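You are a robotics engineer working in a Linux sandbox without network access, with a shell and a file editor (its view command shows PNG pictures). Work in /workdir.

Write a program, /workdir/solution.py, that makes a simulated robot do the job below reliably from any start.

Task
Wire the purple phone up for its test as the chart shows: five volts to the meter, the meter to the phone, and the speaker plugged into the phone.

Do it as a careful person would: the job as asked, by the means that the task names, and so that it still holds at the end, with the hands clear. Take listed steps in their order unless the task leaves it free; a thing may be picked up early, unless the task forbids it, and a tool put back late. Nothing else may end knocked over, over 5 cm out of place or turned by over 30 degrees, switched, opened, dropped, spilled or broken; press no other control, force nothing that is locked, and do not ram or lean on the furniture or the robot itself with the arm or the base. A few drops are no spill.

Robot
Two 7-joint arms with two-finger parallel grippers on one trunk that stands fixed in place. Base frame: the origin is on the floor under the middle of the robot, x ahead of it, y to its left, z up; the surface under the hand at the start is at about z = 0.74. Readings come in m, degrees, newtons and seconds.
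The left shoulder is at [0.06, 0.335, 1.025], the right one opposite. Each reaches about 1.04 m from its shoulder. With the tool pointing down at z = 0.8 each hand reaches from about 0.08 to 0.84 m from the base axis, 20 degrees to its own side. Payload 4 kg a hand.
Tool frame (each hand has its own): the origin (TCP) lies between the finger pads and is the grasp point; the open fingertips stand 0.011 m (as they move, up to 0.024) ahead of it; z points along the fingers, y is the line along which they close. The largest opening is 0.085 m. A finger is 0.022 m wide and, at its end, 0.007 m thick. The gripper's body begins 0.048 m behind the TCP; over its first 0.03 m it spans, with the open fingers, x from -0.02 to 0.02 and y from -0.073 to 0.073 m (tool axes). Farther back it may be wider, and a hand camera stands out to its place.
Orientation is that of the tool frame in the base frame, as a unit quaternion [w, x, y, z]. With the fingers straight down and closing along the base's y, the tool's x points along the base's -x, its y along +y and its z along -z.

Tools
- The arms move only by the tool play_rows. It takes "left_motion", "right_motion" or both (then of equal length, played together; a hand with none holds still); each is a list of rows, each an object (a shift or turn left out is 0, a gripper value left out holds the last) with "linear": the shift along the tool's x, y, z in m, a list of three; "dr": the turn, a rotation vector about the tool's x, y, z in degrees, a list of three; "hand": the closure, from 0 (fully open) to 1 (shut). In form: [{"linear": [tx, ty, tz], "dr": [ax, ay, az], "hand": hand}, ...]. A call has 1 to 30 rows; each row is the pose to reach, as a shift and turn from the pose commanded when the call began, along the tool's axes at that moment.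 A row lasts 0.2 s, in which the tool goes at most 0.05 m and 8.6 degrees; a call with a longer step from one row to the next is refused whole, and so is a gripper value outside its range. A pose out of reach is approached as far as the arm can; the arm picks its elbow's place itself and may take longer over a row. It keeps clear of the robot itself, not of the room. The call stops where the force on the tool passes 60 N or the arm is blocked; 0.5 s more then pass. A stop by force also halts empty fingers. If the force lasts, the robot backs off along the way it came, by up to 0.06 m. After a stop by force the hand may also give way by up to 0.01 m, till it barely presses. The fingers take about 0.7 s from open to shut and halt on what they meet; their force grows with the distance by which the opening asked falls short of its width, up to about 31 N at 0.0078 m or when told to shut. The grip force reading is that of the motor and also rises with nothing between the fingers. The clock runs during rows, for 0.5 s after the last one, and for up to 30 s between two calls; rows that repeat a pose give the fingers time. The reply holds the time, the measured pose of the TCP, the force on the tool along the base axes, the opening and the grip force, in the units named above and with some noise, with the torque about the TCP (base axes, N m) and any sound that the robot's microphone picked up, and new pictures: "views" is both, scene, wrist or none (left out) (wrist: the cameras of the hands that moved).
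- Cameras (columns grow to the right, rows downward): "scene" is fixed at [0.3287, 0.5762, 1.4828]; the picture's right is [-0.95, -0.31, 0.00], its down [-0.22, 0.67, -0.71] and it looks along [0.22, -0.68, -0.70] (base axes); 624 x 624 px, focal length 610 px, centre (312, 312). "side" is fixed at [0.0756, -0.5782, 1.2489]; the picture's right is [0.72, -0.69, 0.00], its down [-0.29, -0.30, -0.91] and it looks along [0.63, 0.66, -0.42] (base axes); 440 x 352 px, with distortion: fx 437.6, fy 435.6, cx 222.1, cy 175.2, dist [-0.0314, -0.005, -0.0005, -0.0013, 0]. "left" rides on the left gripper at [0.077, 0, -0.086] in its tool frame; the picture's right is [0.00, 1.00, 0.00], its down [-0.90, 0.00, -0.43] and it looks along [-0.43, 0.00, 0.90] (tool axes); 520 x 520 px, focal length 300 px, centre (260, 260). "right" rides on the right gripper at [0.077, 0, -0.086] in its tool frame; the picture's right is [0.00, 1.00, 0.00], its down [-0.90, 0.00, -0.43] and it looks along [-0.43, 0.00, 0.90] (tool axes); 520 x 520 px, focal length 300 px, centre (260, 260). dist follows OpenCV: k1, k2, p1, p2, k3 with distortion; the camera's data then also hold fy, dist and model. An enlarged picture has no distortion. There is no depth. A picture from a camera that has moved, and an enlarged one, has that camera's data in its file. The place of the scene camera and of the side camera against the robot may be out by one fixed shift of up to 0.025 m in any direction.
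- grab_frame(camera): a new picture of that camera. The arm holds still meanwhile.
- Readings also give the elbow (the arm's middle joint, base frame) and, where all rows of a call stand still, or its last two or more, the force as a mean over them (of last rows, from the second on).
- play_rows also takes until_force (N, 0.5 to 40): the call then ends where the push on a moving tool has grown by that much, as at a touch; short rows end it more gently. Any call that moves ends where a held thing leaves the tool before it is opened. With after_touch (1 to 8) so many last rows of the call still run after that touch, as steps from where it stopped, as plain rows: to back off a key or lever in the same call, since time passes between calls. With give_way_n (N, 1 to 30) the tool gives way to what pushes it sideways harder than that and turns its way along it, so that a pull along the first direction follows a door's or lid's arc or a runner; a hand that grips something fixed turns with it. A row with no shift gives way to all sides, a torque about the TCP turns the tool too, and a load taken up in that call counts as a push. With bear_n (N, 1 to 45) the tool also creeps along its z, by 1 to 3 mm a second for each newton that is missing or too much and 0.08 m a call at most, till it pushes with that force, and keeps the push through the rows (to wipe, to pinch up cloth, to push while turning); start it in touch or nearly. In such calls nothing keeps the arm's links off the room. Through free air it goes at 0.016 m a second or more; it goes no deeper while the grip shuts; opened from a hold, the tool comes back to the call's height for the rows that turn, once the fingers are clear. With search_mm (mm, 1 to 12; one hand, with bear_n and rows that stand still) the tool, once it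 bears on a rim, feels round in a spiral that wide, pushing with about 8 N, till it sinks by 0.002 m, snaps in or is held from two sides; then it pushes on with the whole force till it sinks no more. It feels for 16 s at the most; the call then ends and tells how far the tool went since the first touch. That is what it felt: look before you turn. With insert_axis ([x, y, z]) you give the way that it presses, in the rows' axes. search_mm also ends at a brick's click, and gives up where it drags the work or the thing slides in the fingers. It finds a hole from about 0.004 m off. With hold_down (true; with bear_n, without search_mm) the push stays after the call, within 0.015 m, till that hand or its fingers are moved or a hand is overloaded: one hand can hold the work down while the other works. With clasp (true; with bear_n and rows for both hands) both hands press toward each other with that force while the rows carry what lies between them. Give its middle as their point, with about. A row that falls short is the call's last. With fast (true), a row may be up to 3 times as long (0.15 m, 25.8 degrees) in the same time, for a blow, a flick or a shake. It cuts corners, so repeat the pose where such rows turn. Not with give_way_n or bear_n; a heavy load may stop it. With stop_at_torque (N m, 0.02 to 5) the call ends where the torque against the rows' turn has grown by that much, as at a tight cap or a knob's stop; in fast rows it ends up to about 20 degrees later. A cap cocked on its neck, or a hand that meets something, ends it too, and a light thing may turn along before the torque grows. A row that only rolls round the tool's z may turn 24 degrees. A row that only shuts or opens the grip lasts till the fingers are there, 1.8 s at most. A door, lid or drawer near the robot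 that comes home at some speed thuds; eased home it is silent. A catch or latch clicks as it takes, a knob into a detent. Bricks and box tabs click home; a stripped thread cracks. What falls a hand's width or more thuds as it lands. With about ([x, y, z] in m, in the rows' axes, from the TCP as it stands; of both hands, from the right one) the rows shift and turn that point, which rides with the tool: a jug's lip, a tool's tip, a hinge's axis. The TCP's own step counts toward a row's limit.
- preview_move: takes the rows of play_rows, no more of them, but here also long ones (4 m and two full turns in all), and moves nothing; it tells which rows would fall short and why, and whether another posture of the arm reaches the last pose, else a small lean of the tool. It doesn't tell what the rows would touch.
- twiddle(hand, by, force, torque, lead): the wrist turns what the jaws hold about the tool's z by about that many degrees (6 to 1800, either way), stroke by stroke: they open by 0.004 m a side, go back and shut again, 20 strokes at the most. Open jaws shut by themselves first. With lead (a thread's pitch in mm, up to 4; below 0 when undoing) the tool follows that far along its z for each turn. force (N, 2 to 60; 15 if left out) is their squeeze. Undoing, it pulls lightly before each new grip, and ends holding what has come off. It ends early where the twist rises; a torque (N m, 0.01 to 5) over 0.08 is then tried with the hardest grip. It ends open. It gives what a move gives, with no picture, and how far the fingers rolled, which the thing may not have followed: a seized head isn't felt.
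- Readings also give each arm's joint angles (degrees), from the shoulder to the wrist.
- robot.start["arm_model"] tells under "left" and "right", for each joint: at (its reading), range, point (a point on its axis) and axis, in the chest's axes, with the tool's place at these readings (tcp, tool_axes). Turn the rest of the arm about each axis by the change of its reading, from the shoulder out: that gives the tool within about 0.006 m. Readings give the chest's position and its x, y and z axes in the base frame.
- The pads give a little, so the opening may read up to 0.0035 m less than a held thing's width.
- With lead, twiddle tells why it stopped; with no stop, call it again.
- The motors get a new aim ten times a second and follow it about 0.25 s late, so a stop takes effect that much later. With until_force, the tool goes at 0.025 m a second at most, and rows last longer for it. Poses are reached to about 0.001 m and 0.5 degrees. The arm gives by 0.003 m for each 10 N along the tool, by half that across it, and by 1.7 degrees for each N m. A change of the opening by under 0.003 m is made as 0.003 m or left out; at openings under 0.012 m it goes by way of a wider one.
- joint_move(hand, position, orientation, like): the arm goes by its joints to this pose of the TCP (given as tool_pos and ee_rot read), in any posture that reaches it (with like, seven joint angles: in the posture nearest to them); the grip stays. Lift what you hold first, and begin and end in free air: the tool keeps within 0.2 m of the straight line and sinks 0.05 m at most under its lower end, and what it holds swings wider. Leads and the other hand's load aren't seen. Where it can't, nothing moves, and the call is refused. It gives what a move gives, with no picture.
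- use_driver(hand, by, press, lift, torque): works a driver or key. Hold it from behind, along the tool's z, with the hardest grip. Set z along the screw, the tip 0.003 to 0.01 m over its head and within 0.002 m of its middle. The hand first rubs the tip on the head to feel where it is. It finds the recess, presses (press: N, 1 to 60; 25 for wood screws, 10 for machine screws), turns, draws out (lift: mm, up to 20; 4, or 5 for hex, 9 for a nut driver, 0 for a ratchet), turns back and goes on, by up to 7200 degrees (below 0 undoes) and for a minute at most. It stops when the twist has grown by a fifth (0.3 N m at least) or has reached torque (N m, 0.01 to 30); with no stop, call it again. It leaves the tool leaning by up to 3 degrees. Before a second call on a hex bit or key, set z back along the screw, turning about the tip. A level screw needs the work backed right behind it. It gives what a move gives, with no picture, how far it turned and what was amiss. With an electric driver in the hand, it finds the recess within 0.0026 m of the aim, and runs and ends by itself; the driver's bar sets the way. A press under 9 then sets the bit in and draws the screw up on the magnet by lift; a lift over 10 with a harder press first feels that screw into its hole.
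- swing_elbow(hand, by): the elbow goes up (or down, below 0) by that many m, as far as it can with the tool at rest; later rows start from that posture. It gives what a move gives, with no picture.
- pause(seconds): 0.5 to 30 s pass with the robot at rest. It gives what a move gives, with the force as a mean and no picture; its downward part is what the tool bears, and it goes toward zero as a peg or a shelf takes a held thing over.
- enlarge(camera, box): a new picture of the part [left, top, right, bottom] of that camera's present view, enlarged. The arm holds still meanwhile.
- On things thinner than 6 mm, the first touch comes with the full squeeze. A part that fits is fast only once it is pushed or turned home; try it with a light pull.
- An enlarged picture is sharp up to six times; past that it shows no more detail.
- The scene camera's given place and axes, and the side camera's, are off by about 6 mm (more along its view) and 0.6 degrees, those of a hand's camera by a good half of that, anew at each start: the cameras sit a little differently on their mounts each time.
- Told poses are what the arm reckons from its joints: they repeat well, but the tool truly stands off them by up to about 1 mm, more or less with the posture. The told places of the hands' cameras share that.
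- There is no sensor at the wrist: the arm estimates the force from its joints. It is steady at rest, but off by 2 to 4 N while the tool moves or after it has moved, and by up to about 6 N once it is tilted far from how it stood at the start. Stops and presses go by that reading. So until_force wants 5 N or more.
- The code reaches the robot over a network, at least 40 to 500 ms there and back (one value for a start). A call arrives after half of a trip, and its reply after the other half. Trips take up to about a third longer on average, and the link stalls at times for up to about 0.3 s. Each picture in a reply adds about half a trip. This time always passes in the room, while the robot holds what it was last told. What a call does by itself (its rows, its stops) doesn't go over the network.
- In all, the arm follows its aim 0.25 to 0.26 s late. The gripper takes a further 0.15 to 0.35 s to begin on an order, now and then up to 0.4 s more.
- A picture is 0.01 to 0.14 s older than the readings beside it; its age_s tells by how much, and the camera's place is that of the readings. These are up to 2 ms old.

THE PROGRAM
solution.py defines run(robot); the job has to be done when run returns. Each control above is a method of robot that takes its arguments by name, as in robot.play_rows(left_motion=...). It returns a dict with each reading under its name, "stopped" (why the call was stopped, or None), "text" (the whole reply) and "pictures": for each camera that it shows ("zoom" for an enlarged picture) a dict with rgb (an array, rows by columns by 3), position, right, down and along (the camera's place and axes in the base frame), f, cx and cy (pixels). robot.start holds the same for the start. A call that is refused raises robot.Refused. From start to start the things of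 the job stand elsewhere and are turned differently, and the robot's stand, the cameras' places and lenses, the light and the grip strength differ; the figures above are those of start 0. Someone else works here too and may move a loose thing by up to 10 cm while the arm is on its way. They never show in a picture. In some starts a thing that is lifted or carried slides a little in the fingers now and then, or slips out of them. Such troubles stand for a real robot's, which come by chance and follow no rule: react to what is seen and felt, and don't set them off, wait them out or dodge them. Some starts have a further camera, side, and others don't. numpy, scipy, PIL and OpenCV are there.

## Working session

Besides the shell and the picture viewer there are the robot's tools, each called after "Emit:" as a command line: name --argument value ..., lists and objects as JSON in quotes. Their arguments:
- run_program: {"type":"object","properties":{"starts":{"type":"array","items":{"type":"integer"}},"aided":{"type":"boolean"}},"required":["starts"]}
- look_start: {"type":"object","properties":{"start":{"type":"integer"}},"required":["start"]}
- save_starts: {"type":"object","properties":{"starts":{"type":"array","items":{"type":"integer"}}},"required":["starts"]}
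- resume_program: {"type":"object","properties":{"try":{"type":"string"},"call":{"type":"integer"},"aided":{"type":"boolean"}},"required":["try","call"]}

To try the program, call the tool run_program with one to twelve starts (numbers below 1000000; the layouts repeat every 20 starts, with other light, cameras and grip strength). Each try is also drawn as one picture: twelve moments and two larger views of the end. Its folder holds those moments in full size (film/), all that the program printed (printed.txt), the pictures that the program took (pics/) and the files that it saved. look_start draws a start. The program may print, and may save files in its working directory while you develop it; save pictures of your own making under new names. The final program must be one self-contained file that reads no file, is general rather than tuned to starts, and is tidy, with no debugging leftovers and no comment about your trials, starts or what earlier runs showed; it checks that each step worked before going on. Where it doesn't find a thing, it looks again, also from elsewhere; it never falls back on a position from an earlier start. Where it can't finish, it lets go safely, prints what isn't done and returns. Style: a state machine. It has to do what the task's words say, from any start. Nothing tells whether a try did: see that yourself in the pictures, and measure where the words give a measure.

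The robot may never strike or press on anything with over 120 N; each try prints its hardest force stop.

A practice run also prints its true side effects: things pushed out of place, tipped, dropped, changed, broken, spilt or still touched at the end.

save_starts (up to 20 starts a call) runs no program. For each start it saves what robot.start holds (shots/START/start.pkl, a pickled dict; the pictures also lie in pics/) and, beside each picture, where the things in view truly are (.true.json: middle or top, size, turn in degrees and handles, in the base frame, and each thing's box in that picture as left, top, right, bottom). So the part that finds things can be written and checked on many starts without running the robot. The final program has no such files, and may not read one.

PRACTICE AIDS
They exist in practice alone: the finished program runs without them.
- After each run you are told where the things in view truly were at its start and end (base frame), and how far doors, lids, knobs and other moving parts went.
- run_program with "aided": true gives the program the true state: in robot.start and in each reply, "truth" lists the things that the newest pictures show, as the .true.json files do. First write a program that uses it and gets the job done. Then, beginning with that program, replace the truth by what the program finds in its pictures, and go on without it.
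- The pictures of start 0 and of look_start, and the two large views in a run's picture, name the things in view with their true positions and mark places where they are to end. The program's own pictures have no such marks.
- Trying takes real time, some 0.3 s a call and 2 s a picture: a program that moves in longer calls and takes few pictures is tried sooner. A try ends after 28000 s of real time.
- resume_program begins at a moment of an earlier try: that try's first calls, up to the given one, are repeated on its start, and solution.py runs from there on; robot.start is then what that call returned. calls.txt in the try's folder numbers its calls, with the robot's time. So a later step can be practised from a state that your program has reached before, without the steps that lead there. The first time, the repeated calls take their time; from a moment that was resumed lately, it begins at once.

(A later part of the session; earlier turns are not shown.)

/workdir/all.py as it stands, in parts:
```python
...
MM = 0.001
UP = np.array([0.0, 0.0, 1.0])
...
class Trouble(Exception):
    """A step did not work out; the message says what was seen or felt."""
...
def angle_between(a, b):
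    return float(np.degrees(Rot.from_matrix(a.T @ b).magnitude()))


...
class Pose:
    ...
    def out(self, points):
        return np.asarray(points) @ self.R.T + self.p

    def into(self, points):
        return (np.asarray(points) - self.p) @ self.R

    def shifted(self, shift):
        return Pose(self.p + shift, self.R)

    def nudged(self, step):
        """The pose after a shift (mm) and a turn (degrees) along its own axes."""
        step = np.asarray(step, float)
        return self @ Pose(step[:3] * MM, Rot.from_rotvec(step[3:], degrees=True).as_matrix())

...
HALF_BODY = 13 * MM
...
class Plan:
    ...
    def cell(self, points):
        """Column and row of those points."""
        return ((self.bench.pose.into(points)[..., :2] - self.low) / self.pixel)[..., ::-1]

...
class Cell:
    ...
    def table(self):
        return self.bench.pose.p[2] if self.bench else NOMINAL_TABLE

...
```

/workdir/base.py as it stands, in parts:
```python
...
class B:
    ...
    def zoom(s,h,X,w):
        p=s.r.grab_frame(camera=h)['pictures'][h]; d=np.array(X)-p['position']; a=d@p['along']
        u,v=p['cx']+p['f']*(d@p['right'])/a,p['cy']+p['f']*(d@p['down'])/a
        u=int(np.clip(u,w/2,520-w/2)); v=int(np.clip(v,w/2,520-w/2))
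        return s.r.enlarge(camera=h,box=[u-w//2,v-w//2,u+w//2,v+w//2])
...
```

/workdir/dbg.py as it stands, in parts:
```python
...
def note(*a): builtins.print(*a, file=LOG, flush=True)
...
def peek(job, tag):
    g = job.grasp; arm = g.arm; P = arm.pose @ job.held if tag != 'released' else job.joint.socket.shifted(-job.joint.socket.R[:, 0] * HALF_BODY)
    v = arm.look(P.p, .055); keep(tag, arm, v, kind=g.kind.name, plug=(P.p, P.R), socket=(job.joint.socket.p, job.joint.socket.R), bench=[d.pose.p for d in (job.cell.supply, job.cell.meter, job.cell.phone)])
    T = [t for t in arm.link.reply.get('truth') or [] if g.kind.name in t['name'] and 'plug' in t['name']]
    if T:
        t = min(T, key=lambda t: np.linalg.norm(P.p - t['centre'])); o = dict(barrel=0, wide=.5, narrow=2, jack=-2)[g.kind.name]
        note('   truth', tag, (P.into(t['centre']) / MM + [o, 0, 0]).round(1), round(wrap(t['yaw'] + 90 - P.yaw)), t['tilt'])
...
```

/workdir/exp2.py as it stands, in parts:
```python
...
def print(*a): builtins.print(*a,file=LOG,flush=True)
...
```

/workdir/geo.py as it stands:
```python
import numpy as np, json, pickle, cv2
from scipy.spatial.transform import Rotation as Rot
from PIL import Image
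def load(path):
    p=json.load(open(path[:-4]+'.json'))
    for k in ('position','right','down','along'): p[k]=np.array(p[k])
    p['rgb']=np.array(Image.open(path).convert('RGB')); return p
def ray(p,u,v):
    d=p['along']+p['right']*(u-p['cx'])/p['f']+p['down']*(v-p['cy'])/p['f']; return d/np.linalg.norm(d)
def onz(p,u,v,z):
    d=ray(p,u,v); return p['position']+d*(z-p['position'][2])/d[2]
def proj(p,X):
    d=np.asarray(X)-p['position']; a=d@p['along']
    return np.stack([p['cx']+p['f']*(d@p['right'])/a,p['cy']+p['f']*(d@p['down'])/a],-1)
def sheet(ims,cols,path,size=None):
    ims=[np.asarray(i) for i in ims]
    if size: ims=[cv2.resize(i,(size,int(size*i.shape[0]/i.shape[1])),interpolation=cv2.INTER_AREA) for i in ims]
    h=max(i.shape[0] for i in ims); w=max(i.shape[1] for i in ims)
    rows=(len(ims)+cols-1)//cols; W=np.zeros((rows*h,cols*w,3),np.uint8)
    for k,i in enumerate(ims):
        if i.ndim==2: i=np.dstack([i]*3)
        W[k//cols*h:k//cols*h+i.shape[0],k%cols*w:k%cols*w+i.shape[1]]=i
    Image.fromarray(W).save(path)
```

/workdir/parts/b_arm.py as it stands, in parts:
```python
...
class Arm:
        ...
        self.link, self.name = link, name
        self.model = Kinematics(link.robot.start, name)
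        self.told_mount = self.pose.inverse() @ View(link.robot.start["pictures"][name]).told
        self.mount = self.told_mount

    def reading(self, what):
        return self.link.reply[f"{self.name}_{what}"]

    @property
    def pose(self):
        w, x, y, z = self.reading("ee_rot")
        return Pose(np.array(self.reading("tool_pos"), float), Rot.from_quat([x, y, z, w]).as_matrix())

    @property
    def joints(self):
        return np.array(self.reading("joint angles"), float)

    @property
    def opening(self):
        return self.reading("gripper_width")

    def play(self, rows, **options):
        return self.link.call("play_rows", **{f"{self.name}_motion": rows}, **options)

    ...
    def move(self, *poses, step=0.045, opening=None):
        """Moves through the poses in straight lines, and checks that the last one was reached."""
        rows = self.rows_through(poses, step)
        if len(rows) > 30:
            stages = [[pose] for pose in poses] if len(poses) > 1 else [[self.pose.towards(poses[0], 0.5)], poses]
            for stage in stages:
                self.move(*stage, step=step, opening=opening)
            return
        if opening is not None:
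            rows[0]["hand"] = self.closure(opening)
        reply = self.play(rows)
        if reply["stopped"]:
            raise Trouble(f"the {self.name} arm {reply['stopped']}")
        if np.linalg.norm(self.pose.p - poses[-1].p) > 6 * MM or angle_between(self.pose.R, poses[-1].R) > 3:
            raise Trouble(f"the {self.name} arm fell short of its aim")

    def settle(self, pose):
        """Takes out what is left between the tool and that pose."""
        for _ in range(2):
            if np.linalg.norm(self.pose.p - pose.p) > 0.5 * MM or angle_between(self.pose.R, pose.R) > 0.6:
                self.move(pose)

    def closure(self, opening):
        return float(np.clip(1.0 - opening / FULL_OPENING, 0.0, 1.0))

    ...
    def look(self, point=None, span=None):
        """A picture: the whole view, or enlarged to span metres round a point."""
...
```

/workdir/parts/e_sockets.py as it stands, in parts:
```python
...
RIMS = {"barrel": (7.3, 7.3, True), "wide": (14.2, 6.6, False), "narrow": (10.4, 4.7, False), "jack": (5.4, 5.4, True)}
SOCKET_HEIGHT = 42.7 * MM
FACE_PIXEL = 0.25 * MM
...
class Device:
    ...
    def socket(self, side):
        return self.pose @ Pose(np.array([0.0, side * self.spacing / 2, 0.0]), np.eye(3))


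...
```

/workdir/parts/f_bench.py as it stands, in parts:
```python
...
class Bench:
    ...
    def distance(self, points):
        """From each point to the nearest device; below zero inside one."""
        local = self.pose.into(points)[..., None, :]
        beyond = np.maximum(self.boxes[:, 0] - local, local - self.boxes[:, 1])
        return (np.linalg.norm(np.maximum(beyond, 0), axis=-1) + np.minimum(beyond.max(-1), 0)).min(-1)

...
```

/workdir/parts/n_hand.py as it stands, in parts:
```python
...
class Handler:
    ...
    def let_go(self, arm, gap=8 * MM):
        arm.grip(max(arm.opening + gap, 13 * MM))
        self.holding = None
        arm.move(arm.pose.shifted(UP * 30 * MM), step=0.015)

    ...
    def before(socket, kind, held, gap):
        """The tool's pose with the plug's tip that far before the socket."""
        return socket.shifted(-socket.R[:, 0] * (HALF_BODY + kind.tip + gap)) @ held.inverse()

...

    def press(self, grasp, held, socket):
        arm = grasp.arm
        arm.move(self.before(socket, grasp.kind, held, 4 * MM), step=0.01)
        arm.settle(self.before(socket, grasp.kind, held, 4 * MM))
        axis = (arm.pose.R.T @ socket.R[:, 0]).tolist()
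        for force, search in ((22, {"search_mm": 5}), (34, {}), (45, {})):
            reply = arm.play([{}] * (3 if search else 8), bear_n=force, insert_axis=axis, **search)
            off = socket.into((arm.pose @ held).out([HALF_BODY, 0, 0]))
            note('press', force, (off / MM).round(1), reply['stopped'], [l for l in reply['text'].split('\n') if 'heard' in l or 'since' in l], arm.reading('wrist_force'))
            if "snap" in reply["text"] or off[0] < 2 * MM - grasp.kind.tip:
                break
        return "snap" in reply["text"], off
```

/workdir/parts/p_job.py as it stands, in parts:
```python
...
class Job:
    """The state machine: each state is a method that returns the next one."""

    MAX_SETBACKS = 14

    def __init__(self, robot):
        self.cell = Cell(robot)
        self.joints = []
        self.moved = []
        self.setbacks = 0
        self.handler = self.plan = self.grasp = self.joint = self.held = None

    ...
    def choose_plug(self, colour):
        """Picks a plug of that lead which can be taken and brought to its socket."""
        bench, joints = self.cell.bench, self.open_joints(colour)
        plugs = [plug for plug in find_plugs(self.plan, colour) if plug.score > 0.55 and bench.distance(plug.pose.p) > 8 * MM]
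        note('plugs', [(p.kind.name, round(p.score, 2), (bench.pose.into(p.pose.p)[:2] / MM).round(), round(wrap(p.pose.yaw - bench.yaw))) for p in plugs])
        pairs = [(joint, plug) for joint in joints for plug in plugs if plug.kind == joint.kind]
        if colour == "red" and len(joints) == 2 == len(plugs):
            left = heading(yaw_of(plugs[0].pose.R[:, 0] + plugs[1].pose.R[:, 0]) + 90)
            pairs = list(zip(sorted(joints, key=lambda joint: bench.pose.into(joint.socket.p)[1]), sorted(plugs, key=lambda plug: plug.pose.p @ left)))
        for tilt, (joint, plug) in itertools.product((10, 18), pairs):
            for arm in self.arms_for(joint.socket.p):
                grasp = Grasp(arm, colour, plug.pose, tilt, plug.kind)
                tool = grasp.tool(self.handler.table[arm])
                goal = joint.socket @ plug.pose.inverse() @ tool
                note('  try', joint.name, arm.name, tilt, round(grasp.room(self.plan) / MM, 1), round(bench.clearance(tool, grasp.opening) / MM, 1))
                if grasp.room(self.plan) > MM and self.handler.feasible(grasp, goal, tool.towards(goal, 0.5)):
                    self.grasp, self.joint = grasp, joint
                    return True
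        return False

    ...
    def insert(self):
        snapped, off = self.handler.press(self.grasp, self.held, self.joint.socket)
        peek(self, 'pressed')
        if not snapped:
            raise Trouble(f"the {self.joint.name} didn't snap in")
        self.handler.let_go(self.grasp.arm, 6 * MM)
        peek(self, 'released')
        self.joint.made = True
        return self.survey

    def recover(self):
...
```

```bash
cd /workdir && python3 - <<'E'
import re
def sub(f,a,b,n=1):
    s=open(f).read(); assert a in s,(f,a); open(f,'w').write(s.replace(a,b,n))
sub('parts/b_arm.py','''        reply = self.play(rows)
        if reply["stopped"]:
            raise Trouble(f"the {self.name} arm {reply['stopped']}")
        if np.linalg.norm(self.pose.p - poses[-1].p) > 6 * MM or angle_between(self.pose.R, poses[-1].R) > 3:
            raise Trouble(f"the {self.name} arm fell short of its aim")
''','''        reply = self.play(rows)
        if reply["stopped"]:
            raise Trouble(f"the {self.name} arm {reply['stopped']}")
        if np.linalg.norm(self.pose.p - poses[-1].p) > 6 * MM or angle_between(self.pose.R, poses[-1].R) > 3:
            note('short', poses[-1].into(self.pose.p) / MM, angle_between(self.pose.R, poses[-1].R), self.force, self.joints)
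            raise Trouble(f"the {self.name} arm fell short of its aim")
''')
sub('parts/b_arm.py','''    def play(self, rows''','''    @property
    def force(self):
        return np.array(self.reading("wrist_force"), float)

    def play(self, rows''')
sub('parts/b_arm.py','''    def closure(self''','''    def advance(self, shift):
        """Shifts the arm's aim by that much, about a millimetre a row, whatever holds the tool back."""
        count = int(np.clip(np.linalg.norm(shift) / MM, 1, 8))
        return self.play([{"linear": (self.pose.R.T @ shift * row / count).tolist()} for row in range(1, count + 1)])

    def closure(self''')
sub('parts/e_sockets.py','SOCKET_HEIGHT = 42.7 * MM','SOCKET_HEIGHT = 42.2 * MM')
s=open('parts/n_hand.py').read()
i=s.index('    def press(self')
s=s[:i]+'''    def push(self, grasp, held, socket):
        """Pushes the plug along the socket's axis and takes the load off again; tells whether it snapped, and how deep it is."""
        arm, axis, kind = grasp.arm, socket.R[:, 0], grasp.kind
        start, rest, asked = arm.pose, arm.force, 0.0
        while True:
            reply = arm.advance(3 * MM * axis)
            asked += 3 * MM
            force = (rest - arm.force) @ axis
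            depth = socket.into((arm.pose @ held).out([HALF_BODY + kind.tip, 0, 0]))[0]
            snapped = "snap" in reply["text"]
            note('   push', round(asked / MM), round(force, 1), (socket.into((arm.pose @ held).out([HALF_BODY + kind.tip, 0, 0])) / MM).round(1), snapped)
            if snapped or reply["stopped"] or asked > 0.04 or force > (46 if depth > 1.5 * MM else 18) or depth > kind.tip + 3 * MM:
                break
        if snapped and force < 46:
            arm.advance(1.5 * MM * axis)
            asked += 1.5 * MM
        if not reply["stopped"]:
            arm.advance(((arm.pose.p - start.p) @ axis - asked - 0.5 * MM) * axis)
        note('   rest', (socket.into((arm.pose @ held).out([HALF_BODY, 0, 0])) / MM).round(1), (socket.R.T @ (arm.force - rest)).round(1))
        return snapped, depth

    def press(self, grasp, held, socket, job):
        arm = grasp.arm
        for side, up in ((0, 0), (0, 2.5), (0, -2.5), (2.5, 0), (-2.5, 0)):
            ready = self.before(socket.nudged([0, side, up, 0, 0, 0]), grasp.kind, held, 3 * MM)
            arm.move(ready, step=0.01)
            arm.settle(ready)
            peek(job, 'near')
            snapped, depth = self.push(grasp, held, socket)
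            if snapped or depth > 1.5 * MM:
                return snapped
            arm.advance(-(depth + 3 * MM) * socket.R[:, 0])
        return False
'''
s=s.replace("arm.move(arm.pose.shifted(UP * 30 * MM), step=0.015)","arm.move(arm.pose.nudged([0, 0, -30, 0, 0, 0]), step=0.015)")
open('parts/n_hand.py','w').write(s)
sub('parts/p_job.py','''        snapped, off = self.handler.press(self.grasp, self.held, self.joint.socket)
''','''        socket = Pose(np.r_[self.joint.socket.p[:2], self.handler.table[self.grasp.arm] + SOCKET_HEIGHT], self.joint.socket.R)
        note('socket z', (socket.p[2] - self.joint.socket.p[2]) / MM)
        snapped = self.handler.press(self.grasp, self.held, socket, self)
''')
sub('parts/p_job.py','''        self.joint.made = True
''','''        self.joint.made = True
        self.cell.bench.add_plug(self.joint.socket, self.joint.kind)
''')
sub('parts/p_job.py','MAX_SETBACKS = 14','MAX_SETBACKS = 4')
sub('parts/p_job.py','plug.score > 0.55 and bench.distance(plug.pose.p) > 8 * MM]','plug.score > 0.55 and bench.distance(plug.pose.p) > 8 * MM and not any(j.made and np.linalg.norm((plug.pose.p - j.socket.p)[:2]) < 0.035 for j in self.joints)]')
sub('parts/f_bench.py','''    @property
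    def yaw(self):''','''    def add_plug(self, socket, kind):
        middle = self.pose.into(socket.p)
        half = np.array([0, kind.width, kind.height]) / 2
        self.boxes = np.concatenate([self.boxes, [[middle - half - [36 * MM, 0, 0], middle + half]]])

    @property
    def yaw(self):''')
sub('dbg.py','v = arm.look(P.p, .055)','v = arm.look(P.out([.004, 0, .004]), .075)')
E
./mk.sh dbg.py
```

```text
(no output)
```

Emit:
run_program --starts '[60,65,68]' --aided true

```text
start 60: the program ran to its end; ended at 227 s after 178 calls; force stops 0; side effects: none; picture: runs/015_start60/film.png
truly, at the start (base frame, m): red lead middle [0.48, 0.267, 0.742]; red barrel plug middle [0.572, 0.259, 0.745], turned -127.0 degrees; red barrel plug middle [0.511, 0.18, 0.745], turned -127.0 degrees; white lead middle [0.44, 0.044, 0.742]; wide white plug middle [0.533, 0.021, 0.744], turned -138.0 degrees; narrow white plug middle [0.454, -0.049, 0.744], turned -138.0 degrees; green lead middle [0.447, -0.169, 0.743]; green jack plug middle [0.478, -0.102, 0.745], turned -94.0 degrees; yellow foam pad middle [0.356, -0.336, 0.744], turned -99.0 degrees; silver pressure plate middle [0.518, -0.367, 0.745], turned -101.0 degrees
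truly, at the end (base frame, m): red lead middle [0.541, 0.138, 0.774]; red barrel plug middle [0.626, 0.168, 0.782], turned -101.0 degrees; red barrel plug middle [0.609, 0.078, 0.782], turned -100.0 degrees; white lead middle [0.512, -0.008, 0.774]; wide white plug middle [0.6, 0.031, 0.782], turned -101.0 degrees; narrow white plug middle [0.578, -0.076, 0.782], turned -101.0 degrees; green lead middle [0.489, -0.146, 0.757]; green jack plug middle [0.576, -0.106, 0.782], turned -101.0 degrees; yellow foam pad middle [0.356, -0.336, 0.744], turned -99.0 degrees; green rubber bed middle [0.338, -0.43, 0.744], turned -103.0 degrees; silver pressure plate middle [0.518, -0.367, 0.745], turned -101.0 degrees; gold phone body middle [0.5, -0.46, 0.744], turned -100.0 degrees; screen press middle [0.404, -0.564, 0.775], turned -101.0 degrees; white touch screen middle [0.45, -0.697, 0.755], turned -102.0 degrees

start 65: the program ran to its end; ended at 295 s after 217 calls; force stops 0; side effects: tr green lead is still touched; picture: runs/015_start65/film.png
truly, at the start (base frame, m): red lead middle [0.438, 0.234, 0.742]; red barrel plug middle [0.528, 0.252, 0.745], turned -112.0 degrees; red barrel plug middle [0.492, 0.159, 0.745], turned -111.0 degrees; white lead middle [0.452, 0.04, 0.742]; wide white plug middle [0.519, 0.109, 0.744], turned -77.0 degrees; narrow white plug middle [0.541, 0.006, 0.744], turned -77.0 degrees; green lead middle [0.459, -0.111, 0.743]; green jack plug middle [0.508, -0.048, 0.745], turned -100.0 degrees; yellow foam pad middle [0.366, -0.305, 0.744], turned -95.0 degrees; silver pressure plate middle [0.53, -0.324, 0.745], turned -97.0 degrees
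truly, at the end (base frame, m): red lead middle [0.518, 0.182, 0.773]; red barrel plug middle [0.6, 0.217, 0.781], turned -97.0 degrees; red barrel plug middle [0.589, 0.126, 0.782], turned -97.0 degrees; white lead middle [0.498, 0.033, 0.773]; wide white plug middle [0.583, 0.078, 0.782], turned -97.0 degrees; narrow white plug middle [0.569, -0.03, 0.782], turned -97.0 degrees; green lead middle [0.46, -0.114, 0.807]; green jack plug middle [0.462, -0.059, 0.759], turned -78.0 degrees; yellow foam pad middle [0.366, -0.305, 0.744], turned -95.0 degrees; silver pressure plate middle [0.53, -0.324, 0.745], turned -97.0 degrees; green rubber bed middle [0.355, -0.4, 0.744], turned -99.0 degrees; gold phone body middle [0.518, -0.419, 0.744], turned -96.0 degrees; screen press middle [0.43, -0.529, 0.775], turned -97.0 degrees
Setback: the white lead is no longer where it was seen.
Setback: the left arm fell short of its aim.
Setback: the white lead is no longer where it was seen.
Setback: the white lead is no longer where it was seen.
Setback: the right arm fell short of its aim.

start 68: the program ran to its end; ended at 105 s after 62 calls; force stops 0; side effects: none; picture: runs/015_start68/film.png
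truly, at the start (base frame, m): red lead middle [0.598, 0.2, 0.742]; red barrel plug middle [0.669, 0.26, 0.745], turned -83.0 degrees; red barrel plug middle [0.681, 0.16, 0.745], turned -83.0 degrees; white lead middle [0.537, 0.082, 0.742]; wide white plug middle [0.632, 0.083, 0.744], turned -123.0 degrees; narrow white plug middle [0.574, -0.005, 0.744], turned -123.0 degrees; green lead middle [0.559, -0.153, 0.743]; green jack plug middle [0.617, -0.099, 0.745], turned -106.0 degrees; yellow foam pad middle [0.45, -0.338, 0.744], turned -99.0 degrees; silver pressure plate middle [0.612, -0.369, 0.745], turned -101.0 degrees; green rubber bed middle [0.433, -0.431, 0.744], turned -103.0 degrees
truly, at the end (base frame, m): red lead middle [0.598, 0.2, 0.742]; red barrel plug middle [0.669, 0.26, 0.745], turned -83.0 degrees; red barrel plug middle [0.681, 0.16, 0.745], turned -83.0 degrees; white lead middle [0.537, 0.082, 0.742]; wide white plug middle [0.632, 0.083, 0.744], turned -123.0 degrees; narrow white plug middle [0.574, -0.005, 0.744], turned -123.0 degrees; green lead middle [0.559, -0.153, 0.743]; green jack plug middle [0.617, -0.099, 0.745], turned -106.0 degrees; yellow foam pad middle [0.45, -0.338, 0.744], turned -99.0 degrees
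Setback: the fingers didn't come down on the bare table.
Setback: the left arm fell short of its aim.
Setback: the white lead is no longer where it was seen.
Setback: the left arm fell short of its aim.
Setback: the white lead is no longer where it was seen.
```

```bash
cd /workdir && grep -v '   push' runs/015_start60/log.txt | cut -c1-150 | grep -v '^---' | sed 's/stopped in row.*got//' ; echo; grep '   push' runs/015_start60/log.txt | awk '{printf "%s %s %s %s %s %s %s| ", $2,$3,$4,$5,$6,$7,$8} /True/{print ""}'
```

```text
heights [783.5, 782.1, 783.4]
way False False False 0.0 0.0
plugs [('barrel', 0.83, array([-127.,  106.]), -26), ('barrel', 0.72, array([-81., 197.]), -21)]
  try red lead to the meter's IN left 10 4.2 88.9
refined [-1.571 -1.232  0.   ] -1.0313240312354992
touch -0.7 stopped in row 12 (left hand): the force on the tool changed by as much as was asked; the commanded pose now lies on the row's line, as far
grip 0.0112 26.6
   truth taken [-0.6 -0.   0.4] 0 90
   truth carried [-0.5  0.2 -0.1] 0 90
socket z -0.6957764825094026
   truth near [-0.7  0.9 -0.4] 0 90
   rest [-0.7 -0.4 -0. ] [-1.  -1.2 -1.8]
   truth pressed [ 0.1  0.4 -0.3] 0 90
   truth released [-0.6  0.  -1. ] 1 90
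plugs [('barrel', 0.83, array([-83., 174.]), 45)]
  try red lead to the supply's 5 V left 10 4.9 27.1
refined [-4.53   0.716  0.   ] -0.8433798438225892
touch 0.1 stopped in row 12 (left hand): the force on the tool changed by as much as was asked; the commanded pose now lies on the row's line, as far 
grip 0.0112 26.8
   truth taken [-0.   0.4  0.3] -1 90
   truth carried [-0.6 -0.3  0.2] 0 90
socket z -0.5957764825094136
   truth near [-0.   0.1 -0.5] 0 90
   rest [ 0.1 -0.6  0.1] [-3.2 -0.9  0.5]
   truth pressed [-0.  -0.1 -0.5] 0 90
   truth released [ 0.  -0.6 -1. ] 0 90
way False False False 0.0 0.0
plugs [('wide', 0.89, array([-75., -47.]), -37), ('narrow', 0.89, array([-138., -131.]), -37)]
  try white lead to the meter's OUT left 10 5.9 16.5
refined [-2.045 -1.447  0.   ] -8.526512829121202e-14
touch -0.25 stopped in row 12 (left hand): the force on the tool changed by as much as was asked; the commanded pose now lies on the row's line, as fa
grip 0.016 26.6
   truth taken [-0.5  0.2  0.5] 0 90
   truth carried [-0.4  0.1 -0.1] -1 90
socket z -0.8419007534832268
   truth near [-0.9  0.8  0.5] 0 90
   rest [ 0.1 -0.8 -0.4] [ 0.2 -3.3 -2.7]
   truth pressed [-0.3  0.9  0.2] 0 90
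   truth released [-0.2  0.2 -1. ] 0 90
plugs [('narrow', 0.66, array([-132., -134.]), -50)]
  try white lead to the phone's USB right 10 6.5 68.0
refined [-1.9   -1.403  0.   ] -0.3437746770784713
touch -1.19 stopped in row 12 (right hand): the force on the tool changed by as much as was asked; the commanded pose now lies on the row's line, as f
grip 0.0122 27.2
   truth taken [ 0.  -0.6  0.4] 1 90
   truth carried [-0.8 -0.2  0.6] 0 90
socket z -1.1936224435793452
   truth near [-0.8  0.3  0.2] 0 90
   rest [ 1.   0.  -0.3] [-2.5  0.4 -1.4]
   truth pressed [-0.6 -0.1  0.4] 0 90
   truth released [ 0.4 -0.1 -1. ] 0 90
plugs [('jack', 0.85, array([-109., -178.]), 6)]
  try speaker's lead to the phone's jack right 10 5.1 71.6
refined [-1.692  0.169  0.   ] 0.34377467707849974
touch 0.2 stopped in row 12 (right hand): the force on the tool changed by as much as was asked; the commanded pose now lies on the row's line, as far
grip 0.0096 27.1
   truth taken [ 0.5 -0.5  0.4] -1 90
   truth carried [0.6 0.1 0.3] 0 91
socket z -0.9909297789749694
   truth near [0.6 0.2 0.1] 0 91
   rest [-0.5 -0.3 -0.7] [-2.  -1.7 -2.6]
   truth pressed [0.5 0.4 0.6] 0 90
   truth released [ 0.   0.1 -1. ] 0 90

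3 -0.2 [-0.2 -0.2 -0.1] False | 6 3.0 [ 2. -0.2 -0.8] False| 9 6.8 [ 4.1 -0.4 -0.1] False| 12 9.6 [ 4.9 -0.6 -0.1] False| 15 8.8 [ 7.9 -0.5 0.1] True| 
3 1.6 [0.3 0.7 0.3] False | 6 4.2 [ 1.6 0.7 -0.3] False| 9 7.6 [ 2.1 0.3 -0.4] False| 12 10.8 [ 4.1 -0.5 0. ]| 15 16.4 [ 4.9 -0.6 -0.2] False| 18 20.7 [ 5.6 -0.7 -0.4] False| 21 18.0 [10.1 -0.6 -0. ] True| 
3 -0.1 [-0. 0.3 -0.3] False | 6 4.3 [ 1.9 -0.1 -0.2] False| 9 7.7 [ 3.2 0. -0.3] False| 12 11.1 [ 4. -0.2 0. ]| 15 10.3 [ 7.6 -0.5 -0.4] True| 
3 1.3 [ 0. -0.1 -0.3] False| 6 4.2 [ 1.6 -0.4 -0.3] False| 9 6.8 [ 2.5 -0.1 -0.4] False| 12 12.0 [ 3.3 0.1 -0.2] False| 15 10.7 [ 6.9 0. -0.3] True| 
3 1.2 [0.6 0.1 0.4] False | 6 4.4 [ 2.3 0.1 -0.5] False| 9 6.2 [ 3.1 0. -0.4] False| 12 3.3 [ 6.8 -0.2 -0.5] False| 15 8.6 [ 7.7 -0. -0.8] False| 18 12.3 [ 8.6 -0. -0.6] False| 21 16.3 [ 9.3 -0. -0.6] False| 24 15.1 [13.6 -0.3 -0.7] True | 
```

```bash
cd /workdir && for s in 65 68; do echo == $s; grep -v '   push\|truth' runs/015_start$s/log.txt | sed 's/stopped in row.*got//' | cut -c1-190 ; done
```

```text
== 65
--- prepare 0.0
--- find_sockets 13.9
heights [781.7, 782.0, 782.3]
--- survey 40.3
way False False True 0.0 0.0
relay white 81 165 right 0 [-0.18  -0.087  0.024] [-0.225 -0.081  0.024]
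--- relay 42.8
SETBACK the white lead is no longer where it was seen
--- recover 51.7
--- survey 51.7
way False False True 0.0 0.0
relay red 78 159 left 0 [-0.214  0.127  0.024] [-0.225  0.127  0.024]
--- relay 59.1
short [ -27.403   22.053 -130.949] 18.232388396793837 [1.3 1.1 1.9] [ -21.4   81.9 -122.8  109.    69.7  117.4  175. ]
SETBACK the left arm fell short of its aim
--- recover 65.2
--- survey 65.2
way False False True 0.0 0.0
relay white 81 165 right 0 [-0.18  -0.087  0.024] [-0.225 -0.081  0.024]
--- relay 68.0
SETBACK the white lead is no longer where it was seen
--- recover 76.5
--- survey 76.5
way False False True 0.0 0.0
relay red 78 158 right 0 [-0.213  0.126  0.024] [-0.225  0.127  0.024]
--- relay 83.3
refined [ 0.    -1.705  0.   ] -6.635755373145344
touch -0.05  [-1.3, 0.7, 0.3]
grip 0.0029 27.9
--- survey 109.4
way False False True 0.0 0.0
relay white 81 165 right 0 [-0.18  -0.088  0.024] [-0.225 -0.081  0.024]
--- relay 117.5
SETBACK the white lead is no longer where it was seen
--- recover 126.7
--- survey 126.7
plugs [('barrel', 0.89, array([-116.,   52.]), -10), ('barrel', 0.73, array([-114.,  179.]), -2)]
  try red lead to the meter's IN left 10 5.0 84.5
--- pick 134.2
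refined [-2.018 -2.527  0.   ] -0.6875493541569995
touch -0.2  [3.7, 0.9, 0.1]
grip 0.0112 28.0
--- carry 148.5
--- insert 151.4
socket z -0.19659942819050258
   rest [-0.4 -0.7 -0.2] [-1.2 -0.1  0.1]
--- survey 163.4
plugs [('barrel', 0.83, array([-105.,  176.]), 49)]
  try red lead to the supply's 5 V left 10 4.9 45.8
--- pick 166.1
refined [-6.198 -0.199  0.   ] -1.3750987083139705
touch 0.1  [2.3, 0.6, 0.6]
grip 0.0112 27.5
--- carry 180.1
--- insert 183.2
socket z -0.09659942819040257
   rest [-1.2 -1.  -0.6] [-3.1  0.2 -1.9]
--- survey 197.3
plugs [('wide', 0.75, array([-78.,   0.]), 20), ('narrow', 0.75, array([-43., -99.]), 18)]
  try white lead to the meter's OUT left 10 0.0 42.7
  try white lead to the meter's OUT right 10 0.0 42.7
  try white lead to the phone's USB right 10 6.2 21.3
--- pick 200.2
refined [-2.891 -1.381  0.   ] 1.0313240312354992
touch -0.04  [-1.4, -0.1, 0.4]
grip 0.012 27.5
--- carry 217.7
--- insert 221.0
socket z -0.09444538926028923
   rest [ 0.5  0.6 -0.2] [-1.   1.6  2.1]
--- survey 235.3
plugs [('wide', 0.79, array([-76.,  -1.]), 27)]
  try white lead to the meter's OUT left 10 1.0 40.3
--- pick 241.3
refined [-3.162 -1.141  0.   ] 1.3750987083139705
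touch -0.35  [3.0, 1.8, 2.0]
grip 0.016 27.2
--- carry 254.8
--- insert 257.6
socket z -0.44272369916431575
   rest [ 0.4 -0.8 -0.4] [-1.3 -1.7  1.9]
--- survey 271.3
plugs [('jack', 0.8, array([ -75., -161.]), -5)]
  try speaker's lead to the phone's jack right 10 0.0 31.1
  try speaker's lead to the phone's jack left 10 0.0 31.1
  try speaker's lead to the phone's jack right 18 0.0 37.0
  try speaker's lead to the phone's jack left 18 0.0 37.0
relay green 87 172 right 0 [-0.164 -0.239  0.024] [-0.199 -0.241  0.024]
--- relay 279.0
refined [-0.    -0.248  0.   ] -1.3704090914174003
touch 0.14  [-0.9, 1.3, 1.1]
grip 0.0032 27.3
short [-15.086  10.335   6.501] 2.8169545478230344 [ 30.4 -10.1 -20.6] [ -3.2  36.9 -51.7 108.2  39.1  53.3  44. ]
SETBACK the right arm fell short of its aim
== 68
--- prepare 0.0
--- find_sockets 9.5
heights [781.8, 782.1, 782.1]
--- survey 36.9
way False False True 0.0 0.0
relay white 84 167 right 0 [-0.218  0.012  0.024] [-0.224 -0.084  0.024]
--- relay 39.4
refined [-0.    -0.273  0.   ] -14.50273651224228
touch -0.34 None [-2.4, -1.4, 5.3]
SETBACK the fingers didn't come down on the bare table
--- recover 55.3
--- survey 55.3
way False False True 0.0 0.0
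relay red 81 160 left 0 [-0.177  0.111  0.024] [-0.225  0.123  0.024]
--- relay 63.7
short [ -16.338   -2.547 -119.856] 7.050023121854392 [-1.2 -0.3  0. ] [ -12.4   83.5 -116.8   80.    88.   117.5  175.2]
SETBACK the left arm fell short of its aim
--- recover 68.2
--- survey 68.2
way False False True 0.0 0.0
relay white 84 167 right 0 [-0.219  0.012  0.024] [-0.224 -0.084  0.024]
--- relay 70.1
SETBACK the white lead is no longer where it was seen
--- recover 79.3
--- survey 79.3
way False False True 0.0 0.0
relay red 78 159 left 0 [-0.18   0.116  0.024] [-0.225  0.127  0.024]
--- relay 87.9
short [ -34.326   -2.708 -138.256] 14.640522873270939 [0.7 0.2 1.4] [ -10.9   81.1 -116.5   77.6   86.3  117.4  175. ]
SETBACK the left arm fell short of its aim
--- recover 93.4
--- survey 93.4
way False False True 0.0 0.0
relay white 84 167 right 0 [-0.218  0.012  0.024] [-0.225 -0.084  0.024]
--- relay 95.3
SETBACK the white lead is no longer where it was seen
```

```bash
cd /workdir && cat > sp.py <<'E'
import sys,glob,cv2,numpy as np
from geo import sheet
# sp.py RUN COLS SIZE [glob]: plans of a run
f=sorted(glob.glob(f'runs/{sys.argv[1]}/'+(sys.argv[4] if len(sys.argv)>4 else 'plan_*.png')))
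ims=[]
for x in f:
    i=cv2.imread(x); s=int(sys.argv[3])/i.shape[1]; i=cv2.resize(i,None,fx=s,fy=s,interpolation=cv2.INTER_AREA); cv2.putText(i,x.split('/')[1][4:]+' '+x.split('/')[-1][:-4],(3,16),0,.5,(0,255,255),1); ims.append(i)
c=int(sys.argv[2]); h=max(i.shape[0] for i in ims); w=int(sys.argv[3])
out=np.zeros(((len(ims)+c-1)//c*h,c*w,3),'uint8')
for k,i in enumerate(ims): out[k//c*h:k//c*h+i.shape[0],k%c*w:k%c*w+i.shape[1]]=i[:,:w]
cv2.imwrite('v/b.png',out); print(len(ims))
E
python3 sp.py 015_start65 3 480; ls runs/015_start65/pics | sed -n 1,70p | tr '\n' ' '
```

```text
10
000_left.json 000_left.png 000_right.json 000_right.png 000_scene.json 000_scene.png 000_side.json 000_side.png 003_zoom.json 003_zoom.png 004_zoom.json 004_zoom.png 007_zoom.json 007_zoom.png 008_zoom.json 008_zoom.png 010_left.json 010_left.png 012_right.json 012_right.png 016_zoom.json 016_zoom.png 018_zoom.json 018_zoom.png 020_zoom.json 020_zoom.png 024_zoom.json 024_zoom.png 026_zoom.json 026_zoom.png 029_zoom.json 029_zoom.png 031_zoom.json 031_zoom.png 034_zoom.json 034_zoom.png 036_zoom.json 036_zoom.png 037_zoom.json 037_zoom.png 041_zoom.json 041_zoom.png 047_zoom.json 047_zoom.png 048_zoom.json 048_zoom.png 049_zoom.json 049_zoom.png 050_zoom.json 050_zoom.png 054_zoom.json 054_zoom.png 055_zoom.json 055_zoom.png 056_zoom.json 056_zoom.png 060_zoom.json 060_zoom.png 066_zoom.json 066_zoom.png 067_zoom.json 067_zoom.png 068_zoom.json 068_zoom.png 072_zoom.json 072_zoom.png 091_zoom.json 091_zoom.png 092_zoom.json 092_zoom.png 
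```

View /workdir/v/b.png

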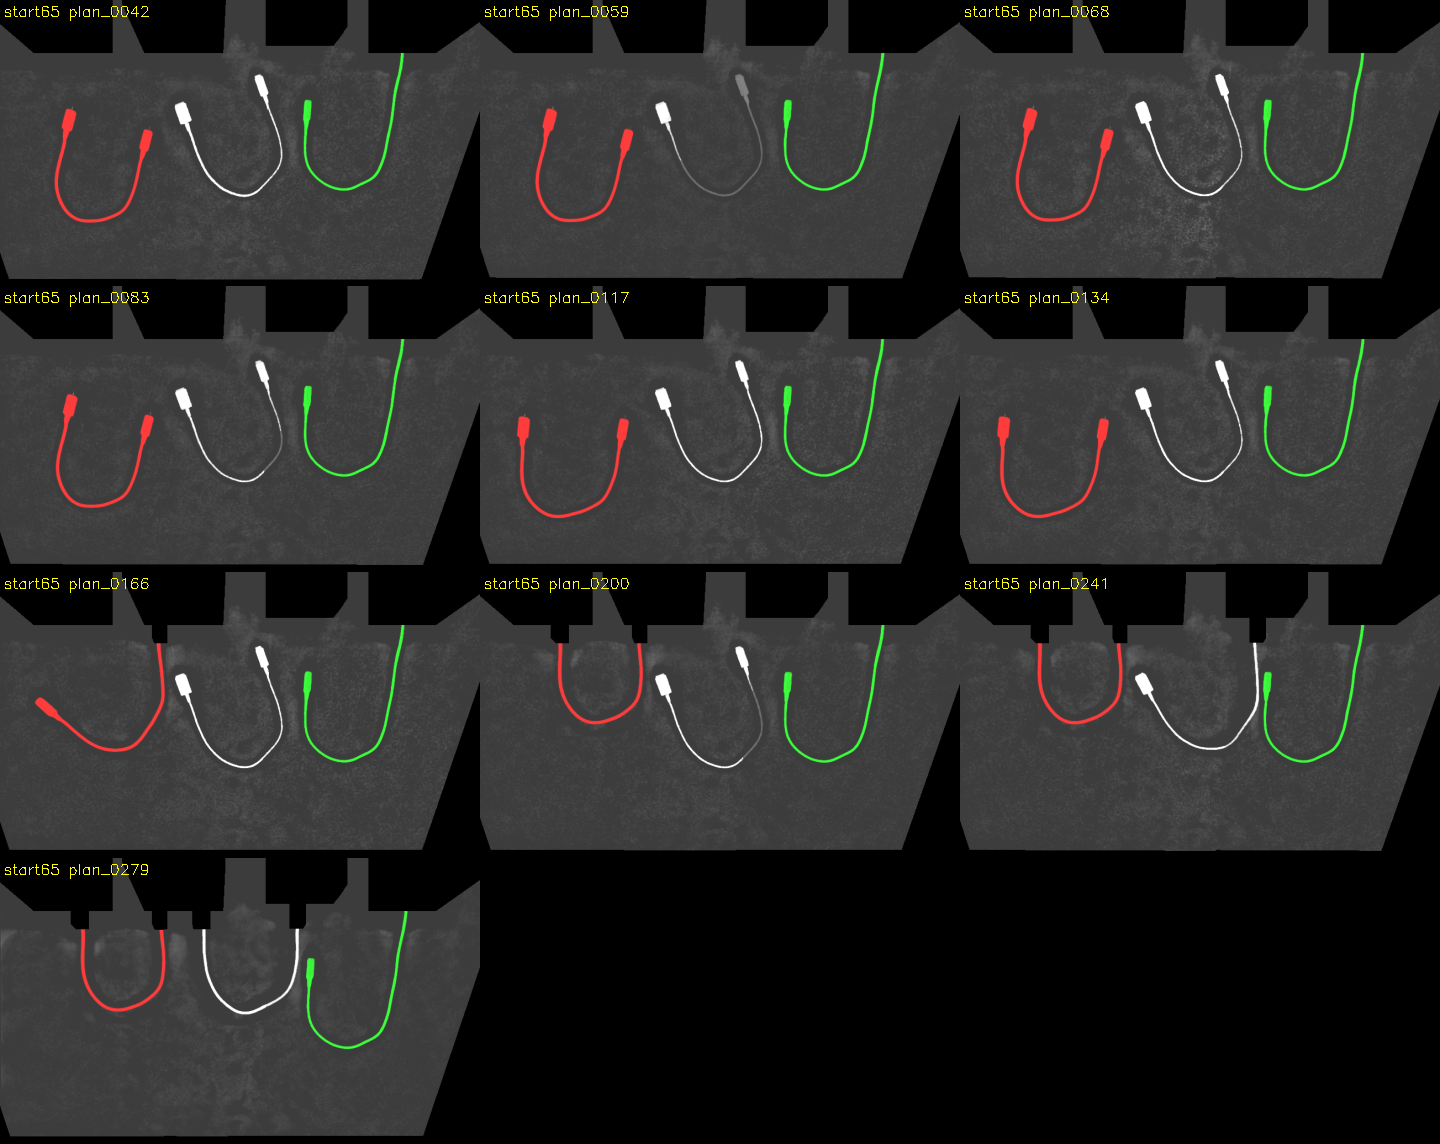

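```bash
cd /workdir && python3 - <<'E'
from geo import *
import glob
f=[f'runs/015_start65/pics/{n}_zoom.png' for n in ('037','050','041','060')]+sorted(glob.glob('runs/015_start68/pics/*zoom.png'))[13:15]
ims=[]
for x in f:
    i=np.ascontiguousarray(load(x)['rgb'][::-1,::-1]); cv2.putText(i,x[-24:],(3,20),0,.6,(255,255,0),2); ims.append(i)
sheet(ims,3,'v/a.png',500)
E
ls runs/015_start68/pics | grep png | tr '\n' ' '
```

```text
000_left.png 000_right.png 000_scene.png 000_side.png 002_zoom.png 003_zoom.png 006_zoom.png 007_zoom.png 010_left.png 012_right.png 016_zoom.png 018_zoom.png 020_zoom.png 024_zoom.png 027_zoom.png 029_zoom.png 032_zoom.png 034_zoom.png 036_zoom.png 037_zoom.png 042_zoom.png 052_zoom.png 053_zoom.png 057_zoom.png 058_zoom.png 063_zoom.png 068_zoom.png 069_zoom.png 073_zoom.png 074_zoom.png 078_zoom.png 
```

View /workdir/v/a.png

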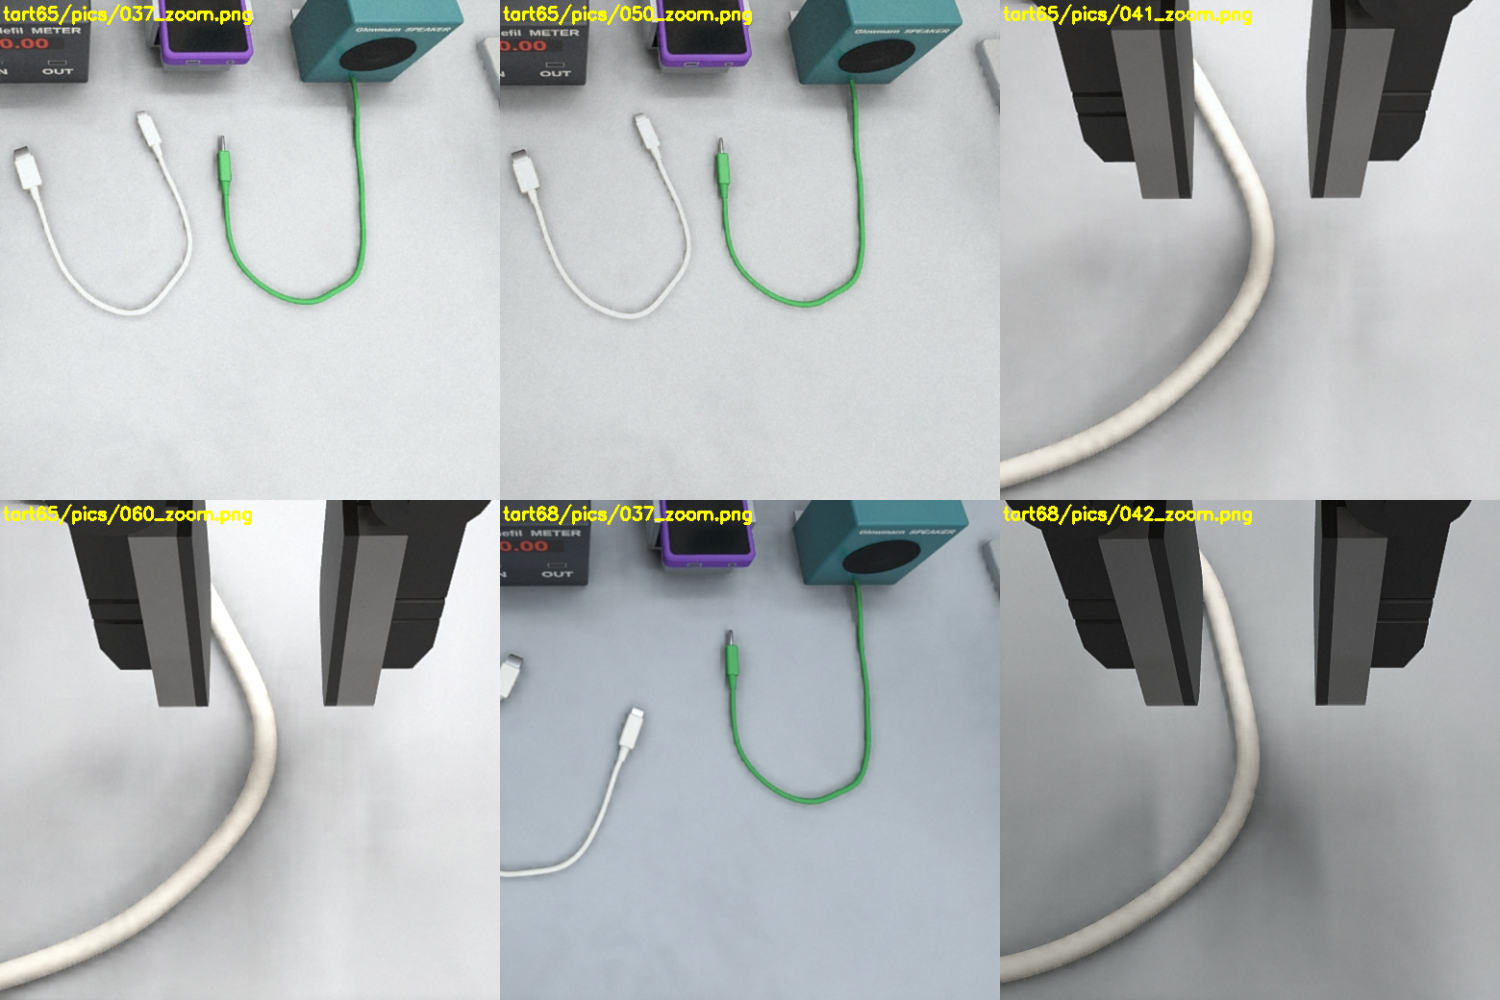

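```bash
cd /workdir && python3 - <<'E'
from geo import *
import glob,cv2
f=[f'runs/015_start65/pics/{n}_zoom.png' for n in ('037','050','041')]+['runs/015_start68/pics/042_zoom.png']
ims=[]
for x in f:
    i=load(x)['rgb'][::-1,::-1].astype('float32'); k=1 if '04' not in x[-12:] else 4
    b=cv2.GaussianBlur(i,(0,0),1.0*k**.5); L=np.log(b+4)
    ch=L[...,0]-L[...,2]; ch-=np.median(ch)
    g=L.mean(2); th=cv2.morphologyEx(g,cv2.MORPH_TOPHAT,cv2.getStructuringElement(cv2.MORPH_ELLIPSE,(11*k|1,11*k|1)))
    th2=cv2.morphologyEx(g,cv2.MORPH_TOPHAT,cv2.getStructuringElement(cv2.MORPH_ELLIPSE,(29*k|1,29*k|1)))
    for a in (128+ch*1500,th*1000,th2*1000): ims.append(np.dstack([a.clip(0,255)]*3).astype('uint8'))
sheet([ims[j*3+k] for k in range(3) for j in range(4)],4,'v/a.png',340)
E
```

```text
(no output)
```

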